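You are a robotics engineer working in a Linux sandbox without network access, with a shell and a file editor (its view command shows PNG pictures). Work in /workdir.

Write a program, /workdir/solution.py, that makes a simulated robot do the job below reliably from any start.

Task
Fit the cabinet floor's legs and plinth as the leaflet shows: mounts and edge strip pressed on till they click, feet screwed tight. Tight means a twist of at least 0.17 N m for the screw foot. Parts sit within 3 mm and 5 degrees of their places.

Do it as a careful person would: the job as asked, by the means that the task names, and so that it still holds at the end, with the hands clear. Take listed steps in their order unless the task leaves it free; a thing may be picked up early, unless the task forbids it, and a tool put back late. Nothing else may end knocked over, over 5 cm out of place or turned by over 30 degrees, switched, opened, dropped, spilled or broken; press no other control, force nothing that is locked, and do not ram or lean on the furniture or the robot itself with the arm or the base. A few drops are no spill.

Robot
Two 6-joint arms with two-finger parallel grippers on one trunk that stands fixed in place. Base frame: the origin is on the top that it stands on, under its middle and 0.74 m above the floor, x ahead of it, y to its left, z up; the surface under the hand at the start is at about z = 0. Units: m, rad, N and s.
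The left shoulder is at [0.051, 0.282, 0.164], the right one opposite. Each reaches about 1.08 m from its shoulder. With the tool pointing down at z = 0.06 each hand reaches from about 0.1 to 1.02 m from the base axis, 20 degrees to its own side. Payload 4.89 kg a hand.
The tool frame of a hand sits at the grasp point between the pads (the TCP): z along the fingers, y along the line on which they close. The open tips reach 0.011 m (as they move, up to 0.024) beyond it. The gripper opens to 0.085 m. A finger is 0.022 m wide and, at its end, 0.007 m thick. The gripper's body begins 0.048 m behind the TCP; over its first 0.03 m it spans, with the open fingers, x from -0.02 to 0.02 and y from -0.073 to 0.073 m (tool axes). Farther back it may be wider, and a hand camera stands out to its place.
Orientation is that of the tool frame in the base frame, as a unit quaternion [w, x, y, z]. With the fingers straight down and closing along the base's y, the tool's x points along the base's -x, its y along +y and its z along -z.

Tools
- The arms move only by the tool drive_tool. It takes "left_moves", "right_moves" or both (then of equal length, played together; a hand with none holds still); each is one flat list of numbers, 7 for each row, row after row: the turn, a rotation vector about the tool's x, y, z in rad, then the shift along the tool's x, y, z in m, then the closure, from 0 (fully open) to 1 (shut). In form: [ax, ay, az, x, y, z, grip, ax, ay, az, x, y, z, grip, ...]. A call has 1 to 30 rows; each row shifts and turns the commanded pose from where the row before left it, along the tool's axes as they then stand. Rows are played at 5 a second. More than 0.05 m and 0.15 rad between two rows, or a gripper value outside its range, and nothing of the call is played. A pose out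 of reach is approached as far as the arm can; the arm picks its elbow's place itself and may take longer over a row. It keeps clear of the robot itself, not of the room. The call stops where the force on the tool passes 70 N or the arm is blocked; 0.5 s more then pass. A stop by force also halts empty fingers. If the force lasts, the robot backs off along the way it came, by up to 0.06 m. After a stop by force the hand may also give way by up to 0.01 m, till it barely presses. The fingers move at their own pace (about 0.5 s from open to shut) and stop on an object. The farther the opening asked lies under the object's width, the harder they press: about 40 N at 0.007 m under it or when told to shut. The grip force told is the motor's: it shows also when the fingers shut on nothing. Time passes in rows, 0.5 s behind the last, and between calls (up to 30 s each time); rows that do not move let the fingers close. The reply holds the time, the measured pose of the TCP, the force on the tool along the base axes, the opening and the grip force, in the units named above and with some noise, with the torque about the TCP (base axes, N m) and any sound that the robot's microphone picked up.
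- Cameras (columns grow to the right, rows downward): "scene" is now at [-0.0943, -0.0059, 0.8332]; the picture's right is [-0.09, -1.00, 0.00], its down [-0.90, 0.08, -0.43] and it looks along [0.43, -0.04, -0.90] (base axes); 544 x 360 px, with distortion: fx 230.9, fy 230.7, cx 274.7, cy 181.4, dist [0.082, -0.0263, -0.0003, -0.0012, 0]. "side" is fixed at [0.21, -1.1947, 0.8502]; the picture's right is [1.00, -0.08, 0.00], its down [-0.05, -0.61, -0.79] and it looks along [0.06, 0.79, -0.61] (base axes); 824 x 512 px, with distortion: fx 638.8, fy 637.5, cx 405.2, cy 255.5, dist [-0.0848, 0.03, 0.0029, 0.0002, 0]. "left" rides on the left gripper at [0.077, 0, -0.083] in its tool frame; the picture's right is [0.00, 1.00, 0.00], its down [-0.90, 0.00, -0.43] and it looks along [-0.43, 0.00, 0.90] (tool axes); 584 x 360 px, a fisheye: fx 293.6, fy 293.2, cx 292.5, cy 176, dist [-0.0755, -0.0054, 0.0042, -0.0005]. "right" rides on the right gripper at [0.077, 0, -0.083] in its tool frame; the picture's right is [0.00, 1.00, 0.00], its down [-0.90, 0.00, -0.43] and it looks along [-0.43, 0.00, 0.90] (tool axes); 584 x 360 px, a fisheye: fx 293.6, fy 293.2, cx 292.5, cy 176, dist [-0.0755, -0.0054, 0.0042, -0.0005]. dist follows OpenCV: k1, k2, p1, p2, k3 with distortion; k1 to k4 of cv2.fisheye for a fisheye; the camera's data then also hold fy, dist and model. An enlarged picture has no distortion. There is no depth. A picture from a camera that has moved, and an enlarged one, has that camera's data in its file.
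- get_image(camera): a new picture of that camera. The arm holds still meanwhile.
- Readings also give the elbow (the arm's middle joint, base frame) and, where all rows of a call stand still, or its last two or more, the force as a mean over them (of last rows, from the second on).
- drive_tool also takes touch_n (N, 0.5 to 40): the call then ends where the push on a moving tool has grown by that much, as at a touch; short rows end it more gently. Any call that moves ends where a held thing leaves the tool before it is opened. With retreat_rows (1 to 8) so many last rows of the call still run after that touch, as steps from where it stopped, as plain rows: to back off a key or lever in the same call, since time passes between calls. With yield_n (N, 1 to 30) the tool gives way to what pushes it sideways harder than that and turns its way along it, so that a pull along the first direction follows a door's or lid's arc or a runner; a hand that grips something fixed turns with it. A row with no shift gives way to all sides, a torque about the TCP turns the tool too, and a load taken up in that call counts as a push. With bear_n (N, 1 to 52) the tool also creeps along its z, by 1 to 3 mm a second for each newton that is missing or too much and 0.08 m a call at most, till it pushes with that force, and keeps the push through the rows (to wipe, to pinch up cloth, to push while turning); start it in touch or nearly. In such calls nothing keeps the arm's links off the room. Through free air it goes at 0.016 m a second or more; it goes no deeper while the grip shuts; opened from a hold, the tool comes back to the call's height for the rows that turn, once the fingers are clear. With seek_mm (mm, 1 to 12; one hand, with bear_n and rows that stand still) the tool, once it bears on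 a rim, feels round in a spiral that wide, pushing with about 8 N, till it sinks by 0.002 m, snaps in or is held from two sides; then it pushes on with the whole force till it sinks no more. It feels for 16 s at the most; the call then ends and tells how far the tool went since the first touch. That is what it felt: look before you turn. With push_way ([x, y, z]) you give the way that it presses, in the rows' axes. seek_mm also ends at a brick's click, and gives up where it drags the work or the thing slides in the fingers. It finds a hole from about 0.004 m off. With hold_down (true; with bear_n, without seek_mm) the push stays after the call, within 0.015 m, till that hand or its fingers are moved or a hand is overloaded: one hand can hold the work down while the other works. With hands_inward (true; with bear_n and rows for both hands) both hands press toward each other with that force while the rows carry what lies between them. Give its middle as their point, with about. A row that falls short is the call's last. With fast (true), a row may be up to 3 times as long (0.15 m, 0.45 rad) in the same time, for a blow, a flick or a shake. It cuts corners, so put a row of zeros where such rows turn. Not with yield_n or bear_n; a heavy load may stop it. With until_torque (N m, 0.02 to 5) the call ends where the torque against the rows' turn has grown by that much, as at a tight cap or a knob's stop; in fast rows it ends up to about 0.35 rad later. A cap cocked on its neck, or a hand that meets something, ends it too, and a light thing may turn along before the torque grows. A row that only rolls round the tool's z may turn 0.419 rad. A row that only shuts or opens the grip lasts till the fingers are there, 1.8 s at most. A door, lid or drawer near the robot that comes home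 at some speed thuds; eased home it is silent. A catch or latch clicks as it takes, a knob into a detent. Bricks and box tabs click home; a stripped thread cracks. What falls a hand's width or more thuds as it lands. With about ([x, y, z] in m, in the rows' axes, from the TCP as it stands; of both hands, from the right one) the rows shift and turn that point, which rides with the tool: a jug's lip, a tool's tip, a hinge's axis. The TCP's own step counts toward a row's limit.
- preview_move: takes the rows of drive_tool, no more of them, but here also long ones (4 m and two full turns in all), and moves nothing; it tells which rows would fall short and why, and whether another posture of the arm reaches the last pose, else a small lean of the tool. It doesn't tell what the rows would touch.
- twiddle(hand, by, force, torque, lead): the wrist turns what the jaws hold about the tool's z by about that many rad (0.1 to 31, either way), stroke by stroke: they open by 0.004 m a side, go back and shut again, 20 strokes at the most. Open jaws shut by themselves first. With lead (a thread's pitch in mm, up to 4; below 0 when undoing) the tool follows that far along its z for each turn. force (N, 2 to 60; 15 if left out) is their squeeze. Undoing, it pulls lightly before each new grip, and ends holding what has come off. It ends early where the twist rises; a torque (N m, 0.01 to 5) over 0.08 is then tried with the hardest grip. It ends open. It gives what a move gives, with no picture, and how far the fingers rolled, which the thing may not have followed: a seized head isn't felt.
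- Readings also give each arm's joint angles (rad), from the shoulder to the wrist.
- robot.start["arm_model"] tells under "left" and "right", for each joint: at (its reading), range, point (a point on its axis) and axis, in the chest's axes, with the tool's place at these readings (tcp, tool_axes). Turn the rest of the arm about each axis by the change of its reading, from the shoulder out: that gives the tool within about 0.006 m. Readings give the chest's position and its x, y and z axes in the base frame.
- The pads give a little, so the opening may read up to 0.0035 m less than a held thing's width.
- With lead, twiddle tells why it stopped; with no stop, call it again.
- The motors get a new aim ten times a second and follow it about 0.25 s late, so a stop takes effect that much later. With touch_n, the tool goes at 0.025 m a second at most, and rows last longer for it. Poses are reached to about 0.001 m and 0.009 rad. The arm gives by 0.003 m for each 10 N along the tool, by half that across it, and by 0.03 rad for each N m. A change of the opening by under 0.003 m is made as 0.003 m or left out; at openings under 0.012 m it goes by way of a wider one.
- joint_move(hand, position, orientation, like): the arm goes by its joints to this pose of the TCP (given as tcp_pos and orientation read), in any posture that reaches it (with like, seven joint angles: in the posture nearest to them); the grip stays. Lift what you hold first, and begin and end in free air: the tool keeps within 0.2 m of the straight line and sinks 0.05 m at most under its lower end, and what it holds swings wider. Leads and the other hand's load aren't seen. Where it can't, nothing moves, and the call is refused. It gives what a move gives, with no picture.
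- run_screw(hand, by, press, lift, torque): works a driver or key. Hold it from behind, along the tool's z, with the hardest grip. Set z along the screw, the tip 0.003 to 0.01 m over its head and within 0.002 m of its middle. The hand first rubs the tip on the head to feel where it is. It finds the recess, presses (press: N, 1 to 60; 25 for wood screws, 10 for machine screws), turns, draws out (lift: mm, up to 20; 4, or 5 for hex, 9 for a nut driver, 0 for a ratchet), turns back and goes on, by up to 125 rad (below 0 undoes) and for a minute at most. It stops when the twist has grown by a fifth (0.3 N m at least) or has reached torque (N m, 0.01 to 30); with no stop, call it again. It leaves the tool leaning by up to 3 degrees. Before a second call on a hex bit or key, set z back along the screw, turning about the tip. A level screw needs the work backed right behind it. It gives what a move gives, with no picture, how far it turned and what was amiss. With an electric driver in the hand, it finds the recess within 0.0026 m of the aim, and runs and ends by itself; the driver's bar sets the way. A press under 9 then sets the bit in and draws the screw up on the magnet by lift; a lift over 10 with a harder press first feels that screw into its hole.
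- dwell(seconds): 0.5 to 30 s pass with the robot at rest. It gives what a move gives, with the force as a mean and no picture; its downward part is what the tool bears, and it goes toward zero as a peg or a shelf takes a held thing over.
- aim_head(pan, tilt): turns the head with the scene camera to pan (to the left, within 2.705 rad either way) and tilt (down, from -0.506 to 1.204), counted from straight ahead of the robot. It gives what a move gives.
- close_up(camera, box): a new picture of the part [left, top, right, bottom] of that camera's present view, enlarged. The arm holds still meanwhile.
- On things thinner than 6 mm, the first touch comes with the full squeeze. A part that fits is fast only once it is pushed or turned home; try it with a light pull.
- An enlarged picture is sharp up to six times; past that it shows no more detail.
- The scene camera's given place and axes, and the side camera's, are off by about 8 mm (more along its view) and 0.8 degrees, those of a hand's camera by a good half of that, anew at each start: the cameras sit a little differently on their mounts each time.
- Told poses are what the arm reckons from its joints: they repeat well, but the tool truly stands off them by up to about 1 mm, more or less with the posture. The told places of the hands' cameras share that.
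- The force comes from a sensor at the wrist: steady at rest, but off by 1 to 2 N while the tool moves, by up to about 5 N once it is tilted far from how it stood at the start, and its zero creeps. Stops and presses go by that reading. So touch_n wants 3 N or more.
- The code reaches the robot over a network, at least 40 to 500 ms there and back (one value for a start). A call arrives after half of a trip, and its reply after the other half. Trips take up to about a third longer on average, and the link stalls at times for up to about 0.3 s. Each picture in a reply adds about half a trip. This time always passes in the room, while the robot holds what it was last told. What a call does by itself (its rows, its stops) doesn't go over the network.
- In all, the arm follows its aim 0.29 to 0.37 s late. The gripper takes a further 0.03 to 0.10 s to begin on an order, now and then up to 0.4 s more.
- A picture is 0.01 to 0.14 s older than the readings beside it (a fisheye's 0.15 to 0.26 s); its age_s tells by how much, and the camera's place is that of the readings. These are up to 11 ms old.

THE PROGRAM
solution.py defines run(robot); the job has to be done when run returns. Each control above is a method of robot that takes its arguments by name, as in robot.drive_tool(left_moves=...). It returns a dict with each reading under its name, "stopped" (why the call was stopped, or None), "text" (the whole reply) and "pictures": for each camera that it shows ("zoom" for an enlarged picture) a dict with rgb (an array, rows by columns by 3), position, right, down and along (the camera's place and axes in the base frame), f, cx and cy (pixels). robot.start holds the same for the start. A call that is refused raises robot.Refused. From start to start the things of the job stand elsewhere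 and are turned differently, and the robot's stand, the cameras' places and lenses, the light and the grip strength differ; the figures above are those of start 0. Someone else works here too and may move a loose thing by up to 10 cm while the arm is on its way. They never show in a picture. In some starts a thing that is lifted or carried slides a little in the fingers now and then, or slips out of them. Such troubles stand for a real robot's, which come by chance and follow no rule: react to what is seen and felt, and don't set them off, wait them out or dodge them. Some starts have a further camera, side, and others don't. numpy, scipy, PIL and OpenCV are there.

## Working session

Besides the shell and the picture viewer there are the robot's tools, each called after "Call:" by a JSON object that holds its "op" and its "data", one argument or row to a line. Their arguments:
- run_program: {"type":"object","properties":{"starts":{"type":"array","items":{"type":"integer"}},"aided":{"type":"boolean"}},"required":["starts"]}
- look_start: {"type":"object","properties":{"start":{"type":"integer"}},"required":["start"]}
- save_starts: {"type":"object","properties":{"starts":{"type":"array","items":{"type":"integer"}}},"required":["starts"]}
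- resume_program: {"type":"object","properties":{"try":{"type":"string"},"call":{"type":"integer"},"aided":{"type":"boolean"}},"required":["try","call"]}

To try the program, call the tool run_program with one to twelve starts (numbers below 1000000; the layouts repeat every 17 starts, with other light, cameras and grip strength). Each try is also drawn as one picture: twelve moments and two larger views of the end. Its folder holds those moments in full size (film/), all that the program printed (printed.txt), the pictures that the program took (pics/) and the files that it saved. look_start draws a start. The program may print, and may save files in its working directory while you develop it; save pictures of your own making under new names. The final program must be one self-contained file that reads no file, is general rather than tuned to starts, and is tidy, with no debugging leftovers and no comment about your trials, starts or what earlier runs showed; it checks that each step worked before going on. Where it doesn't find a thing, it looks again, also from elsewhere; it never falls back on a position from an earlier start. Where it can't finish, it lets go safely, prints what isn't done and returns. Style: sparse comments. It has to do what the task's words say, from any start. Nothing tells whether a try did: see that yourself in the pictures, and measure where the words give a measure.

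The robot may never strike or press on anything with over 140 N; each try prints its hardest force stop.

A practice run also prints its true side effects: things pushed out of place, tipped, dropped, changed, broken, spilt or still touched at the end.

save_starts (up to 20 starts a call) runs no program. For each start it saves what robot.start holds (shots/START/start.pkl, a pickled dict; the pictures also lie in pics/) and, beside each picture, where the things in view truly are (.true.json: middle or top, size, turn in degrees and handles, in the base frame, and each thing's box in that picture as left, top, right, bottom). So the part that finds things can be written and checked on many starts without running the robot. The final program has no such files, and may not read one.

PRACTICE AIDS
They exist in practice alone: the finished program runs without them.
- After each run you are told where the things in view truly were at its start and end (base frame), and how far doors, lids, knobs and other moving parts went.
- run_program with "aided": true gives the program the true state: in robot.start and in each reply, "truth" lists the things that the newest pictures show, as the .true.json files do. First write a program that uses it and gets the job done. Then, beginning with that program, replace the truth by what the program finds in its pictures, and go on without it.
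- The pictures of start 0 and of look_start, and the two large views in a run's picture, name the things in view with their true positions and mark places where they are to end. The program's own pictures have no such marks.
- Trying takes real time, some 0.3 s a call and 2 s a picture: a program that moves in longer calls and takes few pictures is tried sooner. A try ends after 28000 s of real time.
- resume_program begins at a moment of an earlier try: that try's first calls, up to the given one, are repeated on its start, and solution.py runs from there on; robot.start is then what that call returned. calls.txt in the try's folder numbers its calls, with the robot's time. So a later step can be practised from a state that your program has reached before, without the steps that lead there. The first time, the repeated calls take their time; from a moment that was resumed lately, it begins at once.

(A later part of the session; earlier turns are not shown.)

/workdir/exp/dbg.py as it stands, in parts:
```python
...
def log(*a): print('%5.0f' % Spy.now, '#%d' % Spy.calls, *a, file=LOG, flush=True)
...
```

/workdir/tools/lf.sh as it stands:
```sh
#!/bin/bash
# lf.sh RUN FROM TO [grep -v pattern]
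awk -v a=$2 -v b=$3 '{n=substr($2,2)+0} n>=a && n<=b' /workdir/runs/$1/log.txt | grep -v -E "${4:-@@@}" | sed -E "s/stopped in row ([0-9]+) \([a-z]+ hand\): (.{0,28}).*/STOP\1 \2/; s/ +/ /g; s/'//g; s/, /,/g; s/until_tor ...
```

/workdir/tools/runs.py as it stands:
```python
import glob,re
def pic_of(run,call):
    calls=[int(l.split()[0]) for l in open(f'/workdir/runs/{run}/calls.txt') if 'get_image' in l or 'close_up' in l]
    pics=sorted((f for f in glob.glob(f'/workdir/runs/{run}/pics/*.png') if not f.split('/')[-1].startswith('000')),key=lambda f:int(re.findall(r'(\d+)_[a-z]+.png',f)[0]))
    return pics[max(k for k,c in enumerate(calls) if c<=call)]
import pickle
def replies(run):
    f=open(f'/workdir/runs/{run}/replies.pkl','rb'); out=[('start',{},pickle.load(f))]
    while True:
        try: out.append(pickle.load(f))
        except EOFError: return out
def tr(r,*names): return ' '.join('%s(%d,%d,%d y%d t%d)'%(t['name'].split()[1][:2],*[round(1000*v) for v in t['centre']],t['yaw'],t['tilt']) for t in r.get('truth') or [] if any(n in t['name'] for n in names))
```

```bash
cd /workdir; for n in 2 3 5 6 8 9 12 13 14 15 16; do echo "== $n: $(grep -E 'HEARD|relatch|press_strip|=======|stroke' runs/031_start$n/log.txt | sed -E 's/.*(#[0-9]+) .*bear_n.: ([0-9]+).*HEARD (\[[^]]*\]|[a-z, ]+).*/\3@\2/; s/.*HEARD (\[[^]]*\]|[a-z, ]+).*/\1@free/; s/.*(#[0-9]+) relatch \((.*),.*loose ([0-9-]+).*/[RL\1 \2 →\3]/; s/.*press_strip.*/[PS]/; s/.*(#[0-9]+) fill ======== (.).* loose ([0-9-]+).*/|\2\3\1|/; s/.*stroke (.).*/\//' | tr -d "'" | tr '\n' ' ')"; done
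```

```text
== 2: snap @32 |m0#64| snap @32 |m0#110| snap @32 |m0#138| snap stopped in row @20 |m0#175| |c0#198| |c0#223| pop @4 / snap @free / / / |f0#290| pop @4 / snap @free / / / |f0#342| pop @4 / snap @free / / / |f0#396| pop @free / snap @free / / / |f0#444| |b0#465| snap @32 |s0#504| 
== 3: snap @32 |m0#66| snap @32 |m0#105| snap @32 |m0#148| snap @32 |m0#193| |c0#214| |c0#235| pop @4 / / / / |f1#286| [RL#299 382.0,-44.6 →1] pop @free / snap @free / / / |f1#352| [RL#365 277.8,-45.0 →1] [RL#378 381.6,-44.7 →1] pop @4 / snap @free / / / |f1#437| [RL#450 381.5,-255.4 →1] [RL#463 381.4,-44.7 →1] [RL#476 277.9,-44.6 →1] pop @4 / snap @free / pop @4 / snap @free / |f1#530| [RL#543 277.0,-254.7 →1] [RL#556 381.1,-255.4 →1] [RL#570 277.3,-43.9 →1] [RL#583 381.4,-44.6 →1] |b1#607| snap @32 |s1#641| 
== 5: snap @32 |m0#67| snap @32 |m0#109| snap @32 |m0#148| snap @32 |m0#189| |c0#210| |c0#230| pop @4 / snap @free / / / |f0#286| pop @4 / snap @free / / / |f0#336| pop @4 / snap @free / pop @4 / snap @free / |f0#389| / pop @4 / snap @free pop @4 / snap @free / |f0#442| |b0#463| snap @32 |s0#501| 
== 6: snap @32 |m0#79| snap @32 |m0#117| snap @32 |m0#159| snap @32 |m0#235| |c0#255| |c0#290| / / / / |f0#342| / / / / |f0#395| / pop @free / / / |f1#448| [RL#461 357.0,-168.4 →1] [RL#474 353.9,41.9 →1] [RL#487 249.8,41.3 →1] pop @4 / snap @free pop @4 / snap @free pop @4 / / |f2#540| [RL#553 251.8,-168.9 →2] [RL#566 356.1,-167.6 →2] pop @2 snap @free [RL#579 249.6,41.6 →2] pop @free [RL#592 353.6,43.2 →3] [RL#605 251.7,-168.4 →3] [RL#618 355.8,-167.6 →3] [RL#631 249.6,41.6 →3] |b3#651| snap @32 |s3#682| 
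== 8: snap @32 |m0#80| snap @32 |m0#119| snap @32 |m0#158| snap @32 |m0#196| |c0#217| |c0#245| pop @free / snap @free pop @4 / snap @free / / |f0#303| pop @4 / snap @free / / / |f0#355| pop @4 / snap @free / / / |f0#406| pop @free / snap @free / / / |f0#460| |b0#481| snap @32 |s0#518| 
== 9: snap @32 |m0#70| snap @32 |m0#112| snap @32 |m0#150| snap @32 |m0#196| |c0#222| |c0#260| / / / / |f0#311| pop @4 / snap @free / pop @4 / / |f1#362| [RL#375 253.5,-121.0 →1] pop @8 snap @free [RL#388 272.1,89.5 →1] [RL#401 253.6,-121.0 →1] pop @4 / snap @free / / / |f1#456| [RL#469 166.4,98.3 →1] pop @8 snap @free [RL#482 269.7,89.8 →1] [RL#495 253.1,-120.1 →1] [RL#508 165.2,98.3 →1] |f1#640| 
== 12: snap @32 |m0#65| snap @32 |m0#102| snap @32 |m0#139| snap @32 |m0#177| |c0#197| |c0#217| pop @free / snap @free / / / |f0#273| pop @4 / snap @free / / / |f0#325| pop @free / snap @free / / / |f0#384| |f0#415| 
== 13: snap @32 |m0#68| snap @32 |m0#138| snap @32 |m0#178| snap @32 |m0#225| |c0#249| |c0#270| pop @4 / snap @free / / / |f0#324| pop @4 / snap @free / / / |f0#379| pop @4 / snap @free / / / |f0#434| pop @free / snap @free / / / |f0#517| |b0#543| snap @32 |s0#581| 
== 14: snap @32 |m0#66| snap @32 |m0#92| snap @32 |m0#134| snap @32 |m0#175| |c0#196| |c0#228| pop @4 / snap @free / / / |f0#283| / / pop @4 / / |f1#335| [RL#348 177.1,19.4 →1] [RL#361 363.6,-77.6 →1] / pop @free / snap @free / / |f1#415| [RL#428 316.0,-170.9 →1] [RL#441 365.1,-79.8 →1] [RL#454 179.0,19.0 →1] / / pop @free / snap @free pop stopped in row @10 / snap @free |f1#522| pop @24 [RL#535 131.0,-72.7 →2] [RL#548 179.6,18.8 →2] [RL#561 316.4,-171.7 →2] pop @free [RL#574 365.4,-80.5 →3] [RL#587 131.8,-73.4 →3] [RL#600 180.4,18.4 →3] [RL#613 317.1,-171.9 →3] |b3#633| snap @32 |s3#670| 
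== 15: snap @32 |m0#63| snap @32 |m0#104| snap @32 |m0#149| snap @32 |m0#186| |c0#207| |c0#243| pop @4 / snap @free pop @4 / snap @free pop @4 / / |f1#295| [RL#308 437.8,90.2 →1] pop @4 / snap @free / / / |f1#360| [RL#373 437.1,194.6 →1] [RL#386 438.2,90.8 →1] pop @free / snap @free / / / |f1#442| [RL#455 226.4,88.7 →1] [RL#468 436.9,90.5 →1] [RL#481 436.1,194.5 →1] pop @free / / / / |f2#536| [RL#549 225.7,192.4 →2] [RL#563 225.9,89.0 →2] [RL#576 435.9,194.4 →2] [RL#589 436.4,90.6 →2] |b2#611| snap @32 |s2#654| 
== 16: snap @32 |m0#71| snap stopped in row @20 |m0#94| snap @32 |m0#134| snap stopped in row @20 |m0#177| |c0#201| |c0#222| / / / / |f0#276| pop @free / snap @free / / / |f0#326| pop @free / snap @free / pop @4 / / |f1#379| [RL#392 179.8,-36.9 →1] pop @24 snap @free [RL#405 390.6,-41.5 →1] [RL#418 393.4,62.2 →1] [RL#431 180.6,-37.3 →1] pop @free / / / / |f2#481| [RL#494 182.5,66.3 →2] [RL#507 180.4,-37.1 →2] [RL#521 393.7,62.0 →2] [RL#534 391.5,-41.6 →2] |b2#555| |s3#588| snap @32 [PS] 
```

```bash
cd /workdir && W=200 tools/lf.sh 031_start3 252 300 'check_hold|watch' ; echo; W=200 tools/lf.sh 031_start15 262 296 'check_hold|watch'
```

```text
 512 #253 r {touch_n: 4} 4 p (383.2,-44.1,125.0) F [-0.1,0.2,-0.6] T [-0.02,0.01,0.04] gap 0.0512 
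 512 #253 lower (14.1) 
 512 #253 drop_in True h (14.1) 
 515 #256 follow_panel True err (0.2,0.1,-0.6) yaw -0.0 tilt 0.1/0 at (330.2,-149.9,20.4) -90.0 
 525 #259 follow_panel True err (-0.5,-0.0,-0.9) yaw -0.0 tilt 0.3/0 at (329.5,-150.0,20.1) -90.0 
 530 #261 r {touch_n: 6} 13 p (383.1,-44.6,124.1) F [0.3,0.2,-0.2] T [-0.03,0.06,0.04] gap 0.0655 
 537 #263 r {bear_n: 4,yield_n: 2,} 24 p (382.7,-45.2,122.3) F [0.5,-0.1,2.2] T [0.0,0.12,0.05] gap 0.0512 HEARD pop 
 537 #263 stroke False turned 5.8 
 549 #267 r {bear_n: 4,yield_n: 2,} 24 p (382.9,-45.5,117.5) F [0.0,-0.1,2.4] T [-0.02,0.1,0.06] gap 0.0517 
 549 #267 stroke False turned 11.8 
 561 #271 r {bear_n: 4,yield_n: 2,} 21 p (382.1,-45.5,113.3) F [0.5,-0.1,2.4] T [0.03,0.12,0.08] gap 0.0517 
 564 #272 r {bear_n: 10,yield_n: 2,} 9 p (382.2,-45.5,112.6) F [-0.5,1.1,9.9] T [0.04,0.1,0.06] gap 0.0517 
 567 #274 stroke False turned 17.7 
 577 #278 r {bear_n: 10,yield_n: 2,} 30 p (382.7,-45.3,112.4) F [-0.1,0.6,0.7] T [-0.02,0.02,-0.16] gap 0.0517 STOP13 the torque grew by the amoun
 578 #279 r {bear_n: 10} 4 p (383.1,-44.8,112.1) F [-2.2,-1.3,10.0] T [-0.03,0.17,0.07] gap 0.0517 
 580 #280 r {bear_n: 10} 4 p (383.1,-44.6,112.1) F [-2.3,-1.7,9.9] T [-0.03,0.12,0.26] gap 0.0517 
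 582 #281 r {bear_n: 10} 4 p (383.0,-44.7,112.1) F [-1.8,-1.1,10.0] T [-0.11,0.14,0.28] gap 0.0517 
 583 #282 r {bear_n: 10} 4 p (382.7,-44.9,112.1) F [-1.4,0.7,10.2] T [0.03,0.06,0.32] gap 0.0517 
 583 #282 stroke True turned 18.6 
 585 #283 r {bear_n: 2,yield_n: 2} 5 p (382.6,-44.9,112.2) F [0.0,-0.2,2.6] T [0.0,0.06,0.08] gap 0.0517 
 589 #286 follow_panel True err (-0.2,0.4,-0.4) yaw 0.1 tilt 0.1/0 at (329.9,-149.6,20.6) -89.9 
 589 #286 fill ======== foot True loose 1 [2.6s]
 593 #288 follow_panel True err (0.1,0.3,-0.2) yaw -0.0 tilt 0.1/0 at (330.1,-149.7,20.8) -90.0 
 598 #290 r {touch_n: 6} 13 p (382.4,-44.0,111.7) F [0.3,-0.4,-0.7] T [0.06,0.05,0.03] gap 0.0659 
 604 #293 r {bear_n: 8,yield_n: 1} 8 p (382.1,-44.0,112.1) F [0.9,0.5,8.8] T [0.09,0.09,0.03] gap 0.0517 
 607 #294 r {bear_n: 24,yield_n: 1} 8 p (382.6,-44.4,110.3) F [2.3,-0.1,23.0] T [-0.01,0.15,0.01] gap 0.0517 
 610 #295 r {bear_n: 30,yield_n: 1} 8 p (382.5,-44.2,103.9) F [1.7,-1.0,25.6] T [0.04,0.16,-0.02] gap 0.0517 
 612 #296 r {bear_n: 2,yield_n: 1} 8 p (382.3,-44.7,103.9) F [0.6,-0.7,2.6] T [0.04,0.15,0.03] gap 0.0517 
 616 #299 follow_panel True err (-0.1,0.3,-0.9) yaw 0.0 tilt 0.1/0 at (329.9,-149.7,20.1) -90.0 
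 616 #299 relatch (382.0,-44.6,81.9) loose 1 
 616 #299 next_move right foot (157.0,270.8,27.0) cost 1.0 w51 lean 0,0 FINAL to (277.9,-44.7,54.0) 

 556 #264 follow_panel True err (-0.9,-0.2,-0.0) yaw 0.4 tilt 0.3/0 at (332.2,140.9,21.0) 0.4 
 566 #267 follow_panel True err (-0.9,0.1,-0.5) yaw 0.4 tilt 0.3/0 at (332.1,141.1,20.5) 0.4 
 572 #269 l {touch_n: 6} 13 p (438.0,89.5,124.8) F [0.2,-0.1,0.2] T [0.0,0.02,-0.02] gap 0.066 
 580 #271 l {bear_n: 4,yield_n: 2,} 24 p (438.1,89.6,121.5) F [0.2,-0.5,2.8] T [-0.09,0.0,0.07] gap 0.0517 HEARD pop 
 580 #271 stroke False turned 5.8 
 581 #272 l {} 1 p (438.0,89.9,120.1) F [0.4,0.0,0.0] T [-0.01,0.03,0.02] gap 0.064 HEARD snap 
 592 #275 l {bear_n: 4,yield_n: 2,} 24 p (438.6,89.8,116.7) F [-0.3,-0.9,3.6] T [-0.12,-0.07,0.02] gap 0.0519 HEARD pop 
 594 #276 stroke False turned 11.8 
 596 #277 l {} 1 p (438.6,89.5,116.7) F [0.0,0.2,0.0] T [-0.05,0.02,-0.01] gap 0.0645 HEARD snap 
 606 #280 l {bear_n: 4,yield_n: 2,} 21 p (439.3,89.1,114.9) F [1.1,-2.1,2.6] T [-0.3,-0.02,0.04] gap 0.0517 HEARD pop 
 609 #281 l {bear_n: 10,yield_n: 2,} 9 p (439.9,88.9,114.2) F [-0.1,-0.2,10.3] T [-0.05,-0.04,0.04] gap 0.0517 
 612 #283 stroke False turned 17.7 
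 622 #287 l {bear_n: 10,yield_n: 2,} 30 p (439.9,89.0,114.8) F [0.5,-0.2,1.4] T [0.01,0.04,-0.12] gap 0.0517 STOP13 the torque grew by the amoun
 624 #288 l {bear_n: 10} 4 p (440.0,88.9,114.4) F [-1.8,0.9,10.3] T [0.03,0.14,0.03] gap 0.0517 
 626 #289 l {bear_n: 10} 4 p (440.0,88.7,114.4) F [-1.8,1.2,10.5] T [0.01,0.13,0.24] gap 0.0517 
 628 #290 l {bear_n: 10} 4 p (440.0,88.7,114.4) F [-1.9,1.0,10.1] T [0.04,0.14,0.27] gap 0.0517 
 629 #291 l {bear_n: 10} 4 p (440.0,88.7,114.4) F [-2.5,1.2,10.6] T [0.04,0.09,0.33] gap 0.0517 
 629 #291 stroke True turned 18.6 
 631 #292 l {bear_n: 2,yield_n: 2} 5 p (439.9,89.1,114.7) F [-0.9,-0.1,3.1] T [0.05,-0.06,0.01] gap 0.0517 
 635 #295 follow_panel True err (-0.7,-0.8,0.1) yaw 0.6 tilt 0.1/0 at (332.4,141.2,21.1) 0.6 
 635 #295 fill ======== foot True loose 1 [2.8s]
```

```bash
cd /workdir && cat exp/e_snap.py; ls exp; cat tools/lx.sh; sed -n 262,300p runs/031_start3/calls.txt | cut -c1-150
```

```text
def run(robot):
    global FIRST
    now = robot.start; robot = Spy(robot)
    ck = pickle.load(open('/workdir/runs/028_start0/ck_447.pkl', 'rb')); FIRST = robot.start = ck['start']
    s = Job(robot); restore(s, ck); s.state['home'] = 3
    s.state.update(robot.dwell(seconds=0.5)); s.hands[0].opening = s.hands[0].gap; s.hands[1].opening = s.hands[1].gap
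    try: experiment(s)
    except Exception: log(traceback.format_exc())
def note(s, hand, tag, T0):
    d = inv(T0) @ hand.T
    tr = [t for t in s.state.get('truth') or [] if 'mount' in t['name'] and np.linalg.norm(np.array(t['centre'][:2]) - hand.T[:2, 3]) < 0.02]
    log('>', tag, 'dp', mm(hand.T[:3, 3] - T0[:3, 3]), 'dr', np.round(np.degrees(rotvec(hand.T[:3, :3] @ T0[:3, :3].T)), 1), 'F', np.round(hand.reading('force') - hand.tare[0], 1), 'T', np.round(hand.reading('torque') - hand.tare[1], 2),
        [(round(1000 * t['centre'][2]), t['yaw'], t['tilt']) for t in tr], 'home', s.state['home'], s.state.get('heard') or '')
    s.state['heard'] = None
def step(hand, v, **k): hand.rows([(0, 0, 0, *(hand.T[:3, :3].T @ v))] + [np.zeros(6)] * 3, **k)
def experiment(s):
    slot = min(s.feet, key=lambda k: np.linalg.norm((s.panel.T @ k.place)[:2, 3] - (0.369, -0.129)))
    hand, arc = s.take_head(slot.part)
    hand.roll(0.01, rest=2); hand.roll(-0.01, rest=2)
    T0 = hand.T; note(s, hand, 'gripped', T0)
    home = lambda: s.state['home'] == 4
    for f in 12, 24: hand.press(f, -Z, 8, yield_n=1); note(s, hand, 'press %d' % f, T0)
    hand.press(8, -Z, 8, yield_n=1)
    for k in range(10):
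        hand.roll(-0.008, rest=3); note(s, hand, 'back', T0)
        if home() or hand.twist() < -0.13: break
    if not home():
        hand.press(24, -Z, 8, yield_n=1); note(s, hand, 'press', T0)
    for way in X, -X, Y, -Y:
        if home(): break
        hand.press(20, -Z, 8, yield_n=1)
        for k in range(2): step(hand, 0.001 * way); note(s, hand, 'side', T0)
        step(hand, -0.002 * way); note(s, hand, 'return', T0)
    for f in 36, 50:
        if not home(): hand.press(f, -Z, 8, yield_n=1); note(s, hand, 'press %d' % f, T0)
    hand.press(2, -Z, 8, yield_n=1); note(s, hand, 'eased', T0)
    for k in range(4): step(hand, 0.001 * Z); note(s, hand, 'pull', T0)
    for f in 6, 12, 24: hand.press(f, -Z, 8, yield_n=1); note(s, hand, 'press %d' % f, T0)
    hand.press(2, -Z, 8, yield_n=1); note(s, hand, 'eased', T0)
    s.withdraw(hand); note(s, hand, 'end', T0)
E.npy
an2.py
an3.py
b1.py
b2.py
b3.py
b4.py
base0.py
blocks.pkl
brief.py
cal1.py
col.py
dbg.py
e1.py
e2.py
e3.py
e4.py
e5.py
e6.py
e7.py
e8.py
e9.py
e_board.py
e_pop.py
e_snap.py
ecc.py
eyes.pkl
meas.py
p1.py
p2.py
p3.py
pix.pkl
q1.py
q2.py
q3.py
q4.py
q5.py
q6.py
resume.txt
s1.py
s2.py
s3.py
smoke.py
t1.py
t2.py
t3.py
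t4.py
t5.py
t6.py
t7.py
t8.py
t9.py
#!/bin/bash
f=$(ls -d /workdir/runs/* | tail -1); grep -E " > |Trace|Error" $f/log.txt | sed -E "s/ +/ /g; s/^ [0-9]+ #[0-9]+ > //; s/\[ /[/g; s/\. / /g; s/\.\]/]/g; s/, /,/g" | cut -c1-150
262 531.4 s drive_tool
263 537.1 s drive_tool
264 538.3 s drive_tool
265 542.4 s drive_tool
266 543.6 s drive_tool
267 549.3 s drive_tool
268 550.5 s drive_tool
269 554.6 s drive_tool
270 555.8 s drive_tool
271 560.8 s drive_tool
272 563.5 s drive_tool
273 565.1 s drive_tool
274 566.8 s drive_tool
275 568.0 s drive_tool
276 572.1 s drive_tool
277 573.3 s drive_tool
278 576.6 s drive_tool
279 578.2 s drive_tool
280 579.9 s drive_tool
281 581.6 s drive_tool
282 583.2 s drive_tool
283 585.1 s drive_tool
284 586.5 s drive_tool
285 588.6 s drive_tool
286 588.8 s get_image
287 593.3 s drive_tool
288 593.4 s get_image
289 595.1 s drive_tool
290 598.5 s drive_tool
291 599.8 s drive_tool
292 602.0 s drive_tool
293 604.5 s drive_tool
294 606.9 s drive_tool
295 609.6 s drive_tool
296 612.0 s drive_tool
297 613.5 s drive_tool
298 615.5 s drive_tool
299 615.7 s get_image
300 619.2 s drive_tool
```

```bash
cd /workdir && cat > exp/r1.py <<'E'
import sys,re,glob,numpy as np; sys.path.insert(0,'tools')
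from runs import replies
for run in sorted(glob.glob('runs/031_*'))[:12]:
    run=run[5:]; R=replies(run); log=open(f'runs/{run}/log.txt').read()
    for m in re.finditer(r'#(\d+) drop_in True h \(([\d.]+)\)',log):
        c=int(m.group(1)); side='left' if 'left_moves' in R[c][1] else 'right'; p=np.array(R[c][2][side+'_tcp_pos'])
        k=c; out=[]
        while not R[k][1].get('until_torque'):
            k+=1
            if R[k][0]=='get_image':
                T=R[k][2]['truth']; f=[t for t in T if 'foot' in t['name'] and np.linalg.norm(np.array(t['centre'][:2])-p[:2])<0.04]; mo=[t for t in T if 'mount' in t['name'] and np.linalg.norm(np.array(t['centre'][:2])-p[:2])<0.04]
                if f and mo: last=(f[0],mo[0])
        s='left' if 'left_moves' in R[k][1] else 'right'; f,mo=last
        ev=[(j-k,R[j][2].get('heard')) for j in range(c,k+8) if R[j][2].get('heard')]
        g=np.array(R[k-1][2][s+'_tcp_pos']); g1=np.array(R[k][2][s+'_tcp_pos'])
        print(run[9:],k,'h',m.group(2),'foot-mount',np.round(1000*(np.array(f['centre'])-mo['centre'])),'t',f['tilt'],'tcp-foot',np.round(1000*(g-f['centre']),1)[:2],'dz %.1f'%(1000*(g1-g)[2]),'rows',len(R[k][1][s+'_moves'])//7,ev)
E
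python exp/r1.py; cat exp/e_pop.py | head -40
```

```text
12 246 h 13.5 foot-mount [ 0.  0. 54.] t 0 tcp-foot [-0.6 -0.4] dz -3.6 rows 24 [(-1, 'pop'), (2, 'snap')]
12 300 h 13.5 foot-mount [ 0.  0. 54.] t 0 tcp-foot [-1.1 -0.4] dz -3.7 rows 24 [(0, 'pop'), (2, 'snap')]
12 358 h 13.3 foot-mount [ 0.  0. 54.] t 0 tcp-foot [0.2 0.1] dz -3.8 rows 24 [(-1, 'pop'), (2, 'snap')]
13 299 h 13.9 foot-mount [ 0.  0. 54.] t 0 tcp-foot [ 0.2 -0.4] dz -3.6 rows 24 [(0, 'pop'), (1, 'snap')]
13 355 h 13.7 foot-mount [ 0.  0. 54.] t 0 tcp-foot [-0.6 -0.8] dz -3.5 rows 24 [(0, 'pop'), (2, 'snap')]
13 409 h 13.4 foot-mount [ 0.  0. 54.] t 0 tcp-foot [0.1 0.3] dz -3.7 rows 24 [(0, 'pop'), (2, 'snap')]
13 492 h 13.9 foot-mount [ 0.  0. 54.] t 0 tcp-foot [-1.  -0.3] dz -4.0 rows 24 [(-1, 'pop'), (2, 'snap')]
14 259 h 14.1 foot-mount [ 0.  0. 54.] t 0 tcp-foot [ 0.6 -0.1] dz -3.6 rows 24 [(0, 'pop'), (1, 'snap')]
14 310 h 14.0 foot-mount [ 0.  0. 54.] t 0 tcp-foot [-0.5  0. ] dz -4.0 rows 24 []
14 389 h 14.1 foot-mount [ 0.  0. 54.] t 0 tcp-foot [0.5 0.1] dz -3.7 rows 24 [(5, 'pop'), (7, 'snap')]
14 499 h 13.5 foot-mount [ 0.  0. 54.] t 0 tcp-foot [-0.9 -1. ] dz -3.7 rows 24 [(7, 'pop')]
15 271 h 13.8 foot-mount [ 0.  0. 54.] t 0 tcp-foot [ 0.1 -0.5] dz -3.8 rows 24 [(0, 'pop'), (1, 'snap'), (4, 'pop'), (6, 'snap')]
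15 335 h 14.7 foot-mount [ 0.  0. 54.] t 0 tcp-foot [-0.1 -0.7] dz -4.1 rows 24 [(0, 'pop'), (2, 'snap')]
15 419 h 13.6 foot-mount [ 0.  0. 54.] t 0 tcp-foot [-0.1 -0.7] dz -3.7 rows 24 [(-1, 'pop'), (1, 'snap')]
15 512 h 14.1 foot-mount [ 0.  0. 54.] t 0 tcp-foot [ 0. -1.] dz -3.5 rows 24 [(-1, 'pop')]
16 251 h 14.1 foot-mount [ 0.  0. 54.] t 0 tcp-foot [ 0.5 -1.1] dz -3.6 rows 24 []
16 303 h 14.0 foot-mount [ 0.  0. 54.] t 0 tcp-foot [-0.2 -1.7] dz -3.7 rows 24 [(-1, 'pop'), (2, 'snap')]
16 354 h 13.3 foot-mount [ 0.  0. 54.] t 0 tcp-foot [-0.4 -2.1] dz -3.4 rows 24 [(-1, 'pop'), (1, 'snap')]
16 457 h 14.7 foot-mount [ 0.  0. 54.] t 0 tcp-foot [-1.3 -1.6] dz -3.6 rows 24 [(-1, 'pop')]
2 265 h 13.6 foot-mount [-1.  0. 54.] t 1 tcp-foot [-1.   0.4] dz -4.1 rows 24 [(0, 'pop'), (2, 'snap')]
2 317 h 13.7 foot-mount [-1.  0. 55.] t 1 tcp-foot [-2.1 -0.3] dz -3.6 rows 24 [(0, 'pop'), (2, 'snap')]
2 369 h 13.8 foot-mount [-1.  0. 55.] t 1 tcp-foot [-1.1 -0.5] dz -3.4 rows 24 [(0, 'pop'), (2, 'snap')]
2 423 h 14.1 foot-mount [-1.  0. 54.] t 1 tcp-foot [-0.8  0.4] dz -2.8 rows 20 [(-1, 'pop'), (1, 'snap')]
3 263 h 14.1 foot-mount [ 0.  0. 54.] t 0 tcp-foot [1.4 0.7] dz -2.1 rows 24 [(0, 'pop')]
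3 328 h 14.1 foot-mount [ 0.  0. 54.] t 0 tcp-foot [-0.3  0.4] dz -3.8 rows 24 [(-1, 'pop'), (1, 'snap')]
3 413 h 14.2 foot-mount [ 0.  0. 54.] t 0 tcp-foot [ 0.4 -0.3] dz -3.6 rows 24 [(0, 'pop'), (2, 'snap')]
3 506 h 13.7 foot-mount [ 0.  0. 54.] t 0 tcp-foot [ 0.5 -0.6] dz -3.9 rows 24 [(0, 'pop'), (2, 'snap')]
5 261 h 13.8 foot-mount [ 0.  0. 54.] t 0 tcp-foot [ 1.  -0.8] dz -4.1 rows 24 [(0, 'pop'), (1, 'snap')]
5 313 h 14.5 foot-mount [ 0.  0. 54.] t 0 tcp-foot [ 0.6 -0.8] dz -3.9 rows 24 [(0, 'pop'), (1, 'snap')]
5 364 h 13.7 foot-mount [ 0.  0. 54.] t 0 tcp-foot [-0.1  0. ] dz -3.8 rows 24 [(0, 'pop'), (1, 'snap')]
5 418 h 13.1 foot-mount [ 0.  0. 54.] t 0 tcp-foot [ 0.  -0.7] dz -4.0 rows 24 [(5, 'pop'), (7, 'snap')]
6 318 h 13.8 foot-mount [ 0.  0. 54.] t 0 tcp-foot [0.9 0.2] dz -3.6 rows 24 []
6 369 h 13.6 foot-mount [ 0.  0. 54.] t 0 tcp-foot [ 0.5 -0.1] dz -3.8 rows 24 []
6 423 h 13.8 foot-mount [ 0.  0. 54.] t 0 tcp-foot [ 0.6 -0.3] dz -3.8 rows 24 [(4, 'pop')]
6 517 h 13.2 foot-mount [ 0.  0. 54.] t 0 tcp-foot [-0.1 -0.8] dz -3.6 rows 24 [(0, 'pop'), (1, 'snap'), (4, 'pop'), (5, 'snap')]
8 278 h 14.0 foot-mount [ 0.  0. 54.] t 0 tcp-foot [0.4 0.6] dz -3.8 rows 24 [(-1, 'pop'), (1, 'snap'), (4, 'pop'), (7, 'snap')]
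8 330 h 14.1 foot-mount [ 0.  0. 54.] t 0 tcp-foot [-0.9  1. ] dz -3.7 rows 24 [(0, 'pop'), (2, 'snap')]
8 384 h 14.3 foot-mount [ 0.  0. 54.] t 0 tcp-foot [-0.3 -0.9] dz -3.6 rows 24 [(0, 'pop'), (1, 'snap')]
8 438 h 14.5 foot-mount [ 0.  0. 54.] t 0 tcp-foot [-1.   0.2] dz -3.5 rows 24 [(-1, 'pop'), (1, 'snap')]
9 287 h 14.6 foot-mount [-1.  0. 55.] t 1 tcp-foot [-0.4  0.1] dz -4.1 rows 24 []
9 338 h 14.4 foot-mount [-1.  0. 54.] t 1 tcp-foot [-0.6 -0.6] dz -4.2 rows 24 [(0, 'pop'), (1, 'snap')]
9 432 h 13.9 foot-mount [-2.  0. 55.] t 2 tcp-foot [0.2 0.3] dz -3.6 rows 24 [(0, 'pop'), (2, 'snap')]

def show(job, hand, tag):
    hand.picture()
    log(tag, ' '.join('%s(%d,%d,%d t%d)' % (t['name'].split()[1][:2], *[round(1000 * v) for v in t['centre']], t['tilt']) for t in Spy.truth if any(k in t['name'] for k in ('clip', 'board', 'panel', 'mount', 'strip'))), 'home', job.state['home'])
N = [0]
def start_thread(s, hand, slot):
    N[0] += 1
    if N[0] in (1, 3):
        s.lower(hand, slot, 0.0138, 4); hand.rows([np.zeros(6)] * 2); h = s.height(hand, slot)
        hand.grip(0.058, 3); log('dropped in from', mm(h), 'home', s.state['home']); hand.hold = hand.hold @ shift(x=0.002)
        return h < 0.0148
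    if N[0] == 2:
        s.lower(hand, slot, 0.0145, 4); hand.press(15, -Z); log('pressed in', mm(s.height(hand, slot))); hand.relax()
        return s.height(hand, slot) < 0.0142
    return s.lower(hand, slot, 0.009, 4) < 0.0142
Job.start_thread = start_thread
def stroke(self, hand, slot, angle):
    fast = float(np.clip(17.0 - slot.turned, 0, max(angle, 0)))
    for part, step in (fast, 0.25), (angle - fast, 0.08):
        if part > 0.05:
            before = hand.q[5]
            opt = {1: dict(bear_n=4, yield_n=2), 2: dict(bear_n=12), 3: dict(bear_n=20), 4: dict(bear_n=4)}[min(N[0], 4)]
            try: stopped = hand.roll(part, step, until_torque=0.16, **opt)
            except hand.robot.Refused as e:
                log('refused', e); stopped = hand.roll(part, step, until_torque=0.16, bear_n=8)
            slot.turned += hand.sign * (before - hand.q[5])
            if stopped and self.tighten(hand):
                return True
    hand.relax()
    return False
Job.stroke = stroke
_w = Job.withdraw
def withdraw(s, hand):
    _w(s, hand); show(s, hand, 'after')
Job.withdraw = withdraw
```

```bash
cd /workdir && grep -E " > " runs/030_start0/log.txt | sed -E "s/ +/ /g; s/^ [0-9]+ #[0-9]+ > //; s/\[ /[/g; s/\. / /g; s/\.\]/]/g; s/, /,/g" | cut -c1-150; cat > exp/r2.py <<'E'
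import sys,re,glob,numpy as np; sys.path.insert(0,'tools')
from runs import replies
for run in sorted(glob.glob('runs/031_*'))[:12]:
    run=run[5:]; R=replies(run); log=open(f'runs/{run}/log.txt').read()
    for m in list(re.finditer(r'#(\d+) relatch',log))[:4]:
        c=int(m.group(1)); k=next(j for j in range(c,0,-1) if R[j][1].get('bear_n')==8); s='left' if 'left_moves' in R[k][1] else 'right'
        p=np.array(R[k][2][s+'_tcp_pos']); j=next(j for j in range(k,0,-1) if R[j][0]=='get_image')
        near=lambda j:[(round(1000*t['centre'][2]),t['tilt']) for t in R[j][2]['truth'] if ('mount' in t['name'] or 'foot' in t['name']) and np.linalg.norm(np.array(t['centre'][:2])-p[:2])<0.02]
        print(run[9:],k,near(j),' '.join('%.1f/%.1f%s'%(1000*R[i][2][s+'_tcp_pos'][2],R[i][2][s+'_force'][2],R[i][2].get('heard') or '') for i in range(k-2,k+4)),near(c))
E
python exp/r2.py
```

```text
gripped dp (0.0,0.0,0.0) dr [0 0 0] F [0.4 -0.1 3.4] T [-0.01 0.12 0.03] [(42,171.0,0)] home 3 pop
press 12 dp (0.1,-0.2,-0.2) dr [0.1 0.1 -0 ] F [1 0.6 13.4] T [-0.05 -0.02 0.01] [(42,171.0,0)] home 3 
press 24 dp (0.0,0.3,-1.3) dr [0.1 0.1 -0 ] F [0.9 1.2 24.4] T [0.02 0.07 0.02] [(41,171.0,0)] home 3 
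back dp (0.0,0.2,-1.2) dr [0.1 0.1 0.4] F [-1.7 0.9 10.1] T [0.04 0.04 -0.07] [(41,171.0,0)] home 3 
back dp (-0.1,0.2,-1.2) dr [0 0 0.7] F [1.2 1.2 9.7] T [0.03 0.09 -0.09] [(41,172.0,0)] home 3 
back dp (0.0,0.1,-1.2) dr [0 0 1.1] F [-1.5 1.2 10.3] T [0.06 0.11 -0.07] [(41,172.0,0)] home 3 
back dp (0.0,0.3,-1.2) dr [0 0 2] F [-1.7 2 9.6] T [-0.02 0.07 -0.09] [(41,173.0,0)] home 3 
back dp (-0.1,0.1,-1.2) dr [0.2 0 2.3] F [1.4 1.4 9.7] T [-0.19 0.13 -0.16] [(41,173.0,0)] home 3 
press dp (-0.1,0.3,-1.3) dr [-0.1 0.1 2.3] F [0.4 1.9 24.6] T [-0.11 -0.03 -0.02] [(41,173.0,0)] home 3 
side dp (0.0,0.3,-1.3) dr [-0 0.2 2.3] F [-1.7 2.3 23 ] T [-0.08 0.02 -0.01] [(41,173.0,0)] home 3 
side dp (0.0,0.3,-1.3) dr [-0 0.2 2.1] F [-4.4 -0.3 22.7] T [-0.17 0.03 0 ] [(41,173.0,0)] home 3 
return dp (0.0,0.3,-1.3) dr [-0 0.2 2.3] F [-1.8 2.1 22.7] T [-0.17 -0.01 -0.02] [(41,173.0,0)] home 3 
side dp (-0.1,0.3,-1.4) dr [0 0 2.3] F [1.8 0.8 20.3] T [-0.1 0.01 -0.02] [(41,173.0,0)] home 3 
side dp (-0.1,0.3,-1.4) dr [0 0 2.3] F [4.6 0.6 22 ] T [-0.05 0.07 -0.03] [(41,173.0,0)] home 3 
return dp (-0.1,0.3,-1.4) dr [-0.1 0.1 2.3] F [1.4 -2 21.6] T [-0.07 0.02 -0.02] [(41,173.0,0)] home 3 
side dp (-0.1,0.3,-1.4) dr [-0 0.2 2.3] F [1.5 -2.2 19.6] T [-0.14 -0.01 -0.02] [(41,173.0,0)] home 3 
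side dp (-0.1,0.6,-1.3) dr [-0.2 0 2.1] F [1.5 -4.9 18.9] T [-0.17 0.03 -0.03] [(41,173.0,0)] home 3 
return dp (0.0,0.3,-1.4) dr [0.1 0.1 2.1] F [-1.2 0.7 19.7] T [-0.18 0 -0.02] [(41,173.0,0)] home 3 
side dp (-0.1,0.2,-1.4) dr [0.1 0.1 2.1] F [-1.7 5.2 22.8] T [-0.11 -0.02 -0.03] [(41,173.0,0)] home 3 
side dp (-0.1,0.2,-1.4) dr [0.2 0.1 2.1] F [-1.5 4.8 22.8] T [-0.07 -0.02 -0.04] [(41,173.0,0)] home 3 
return dp (-0.1,0.3,-1.4) dr [0.1 0.1 2.1] F [1.3 1.4 21.5] T [-0.08 0.01 -0.04] [(41,173.0,0)] home 3 
press 36 dp (0.2,-0.1,-7.5) dr [-0.1 -0 2.3] F [-0.3 0.5 32.5] T [-0.08 0.11 -0.01] [(41,173.0,0)] home 3 
press 50 dp (0.1,0.0,-35.2) dr [-0.5 -0.5 2.3] F [-2.8 4 43.8] T [-0.2 0.05 0.02] [(41,173.0,0)] home 3 
eased dp (-0.4,0.4,-35.0) dr [-0.1 -0.4 2.1] F [-0.2 0.9 3.5] T [-0.04 0.18 -0.02] [(41,173.0,0)] home 3 
pull dp (-0.6,0.3,-35.0) dr [-0.1 -0.6 2.1] F [0.6 0 0.2] T [-0.04 0.08 0 ] [(41,173.0,0)] home 3 
pull dp (-0.6,0.4,-33.9) dr [-0.1 -0.6 2.1] F [0.5 -0.4 1 ] T [0.05 0.09 -0.02] [(42,173.0,0)] home 3 
pull dp (-0.5,0.5,-33.1) dr [-0.1 -0.6 2.1] F [0 -0.2 -0.2] T [0.02 -0.01 -0.02] [(43,173.0,0)] home 3 
pull dp (-0.6,0.4,-32.3) dr [-0.1 -0.6 2.1] F [1 0 -0.1] T [-0.01 0.13 -0.02] [(43,173.0,0)] home 3 
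press 6 dp (0.0,0.3,-33.6) dr [0.1 -0.3 2.1] F [0.1 0.7 6.9] T [-0.02 0.1 -0.01] [(42,173.0,0)] home 3 
press 12 dp (-0.1,0.4,-33.7) dr [0 -0.4 2.1] F [0.7 0.1 12.6] T [-0.08 0.11 -0.01] [(42,173.0,0)] home 3 
press 24 dp (-0.4,0.2,-35.0) dr [-0.2 -0.5 2.1] F [1 -0.8 23.2] T [0.01 0.17 0 ] [(41,173.0,0)] home 4 snap
eased dp (-0.3,0.1,-34.9) dr [-0 -0.5 2.1] F [0.7 0.6 2.9] T [0 0.13 -0.01] [(41,173.0,0)] home 4 
end dp (-0.4,0.9,33.3) dr [-0 -0.5 2.1] F [0.8 0.6 -1 ] T [-0.1 0.1 -0.04] [(41,173.0,0)] home 4 
14 342 [(85, 0), (42, 0)] 112.5/0.9 115.4/-0.7 112.0/8.3 110.0/24.3 109.7/30.3 111.6/4.8 [(85, 0), (42, 0)]
14 355 [(83, 0), (41, 0)] 112.1/0.7 113.9/-5.3 112.2/7.5 112.1/23.5 112.0/29.8 112.1/2.3 [(83, 0), (41, 0)]
14 422 [(41, 0), (83, 0)] 113.0/3.1 114.1/-6.9 112.9/9.4 112.9/24.4 112.8/29.9 112.9/2.7 [(41, 0), (83, 0)]
14 435 [(83, 0), (41, 0)] 112.5/2.8 113.6/-4.9 112.4/8.2 112.3/23.1 112.2/30.2 112.3/1.9 [(83, 0), (41, 0)]
15 302 [(42, 0), (85, 0)] 113.8/2.7 115.9/-1.1 113.6/9.6 111.9/23.1 110.9/28.7 111.0/2.7 [(41, 0), (83, 0)]
15 367 [(41, 0), (83, 0)] 113.0/3.1 114.0/-6.3 113.1/8.0 113.0/25.0 111.2/29.2 111.3/2.1 [(41, 0), (83, 0)]
15 380 [(41, 0), (83, 0)] 111.9/2.7 114.6/-0.9 113.1/6.9 111.5/23.1 110.2/28.7 110.2/2.4 [(41, 0), (83, 0)]
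15 449 [(83, 0), (41, 0)] 113.6/2.8 114.3/-6.4 113.8/6.5 113.4/24.1 112.5/29.0 112.5/2.1 [(83, 0), (41, 0)]
16 386 [(42, 0), (85, 0)] 114.0/3.0 116.6/-1.0 113.9/7.3 112.2/24.4 109.5/27.9 112.3/2.3 [(42, 0), (85, 0)]
16 399 [(41, 0), (83, 0)] 113.0/0.5 114.2/-6.1 113.0/9.3 112.8/22.6pop 112.6/29.1 112.9/2.1 [(41, 0), (83, 0)]
16 412 [(41, 0), (83, 0)] 113.2/2.8 114.6/-5.5 113.1/8.6 113.0/24.3 112.9/29.6 113.0/2.7 [(41, 0), (83, 0)]
16 425 [(42, 0), (85, 0)] 113.3/3.0 116.0/-0.9 113.3/7.8 111.7/24.9 109.4/29.0 112.0/3.1 [(42, 0), (85, 0)]
3 293 [(42, 0), (85, 0)] 112.1/-0.5 115.2/-1.7 112.1/8.8 110.3/23.0 103.9/25.6 103.9/2.6 [(41, 0), (83, 0)]
3 359 [(83, 0), (41, 0)] 112.3/-0.1 113.5/-7.3 112.2/8.1 111.6/22.5 105.7/24.9 105.7/0.9 [(83, 0), (41, 0)]
3 372 [(41, 0), (83, 0)] 111.1/-0.4 114.8/-1.3 112.2/8.4 110.6/23.6 104.3/25.1 104.4/2.4 [(41, 0), (83, 0)]
3 444 [(41, 0), (83, 0)] 112.4/-0.3 113.6/-6.7 112.3/8.7 111.4/22.8 102.7/23.2 101.5/1.0 [(41, 0), (83, 0)]
6 455 [(42, 0), (85, 0)] 114.1/3.0 116.9/-1.0 114.0/7.4 112.6/25.0 112.4/30.6 112.5/2.9 [(41, 0), (83, 0)]
6 468 [(41, 0), (83, 0)] 112.9/0.2 113.8/-6.5 112.9/6.4 112.9/22.9 112.4/28.8 112.5/1.9 [(41, 0), (83, 0)]
6 481 [(83, 0), (41, 0)] 112.7/3.3 113.9/-6.6 112.6/7.8 112.5/23.9 112.2/29.6 112.3/4.7 [(83, 0), (41, 0)]
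6 547 [(85, 0), (42, 0)] 113.1/1.3 115.9/0.0 113.1/7.6 111.4/24.8 111.3/31.4 111.4/1.2 [(83, 0), (41, 0)]
9 369 [(86, 2), (43, 2)] 114.3/0.2 116.8/-1.7 113.3/7.6 111.7/24.2 110.7/29.6 110.8/2.3 [(84, 1), (42, 1)]
9 382 [(42, 1), (85, 1)] 113.7/-0.5 115.2/-7.2 112.3/7.8pop 112.1/23.7 111.3/30.1 111.6/1.9 [(42, 1), (85, 1)]
9 395 [(84, 1), (42, 1)] 115.2/2.1 117.0/-1.0 114.5/9.8 113.0/22.5 112.2/29.7 112.2/2.8 [(84, 1), (42, 1)]
9 463 [(39, 1), (82, 1)] 112.1/2.5 112.5/-6.3 112.0/7.5 111.8/23.4 110.8/30.0 111.1/3.2 [(39, 1), (82, 1)]
```

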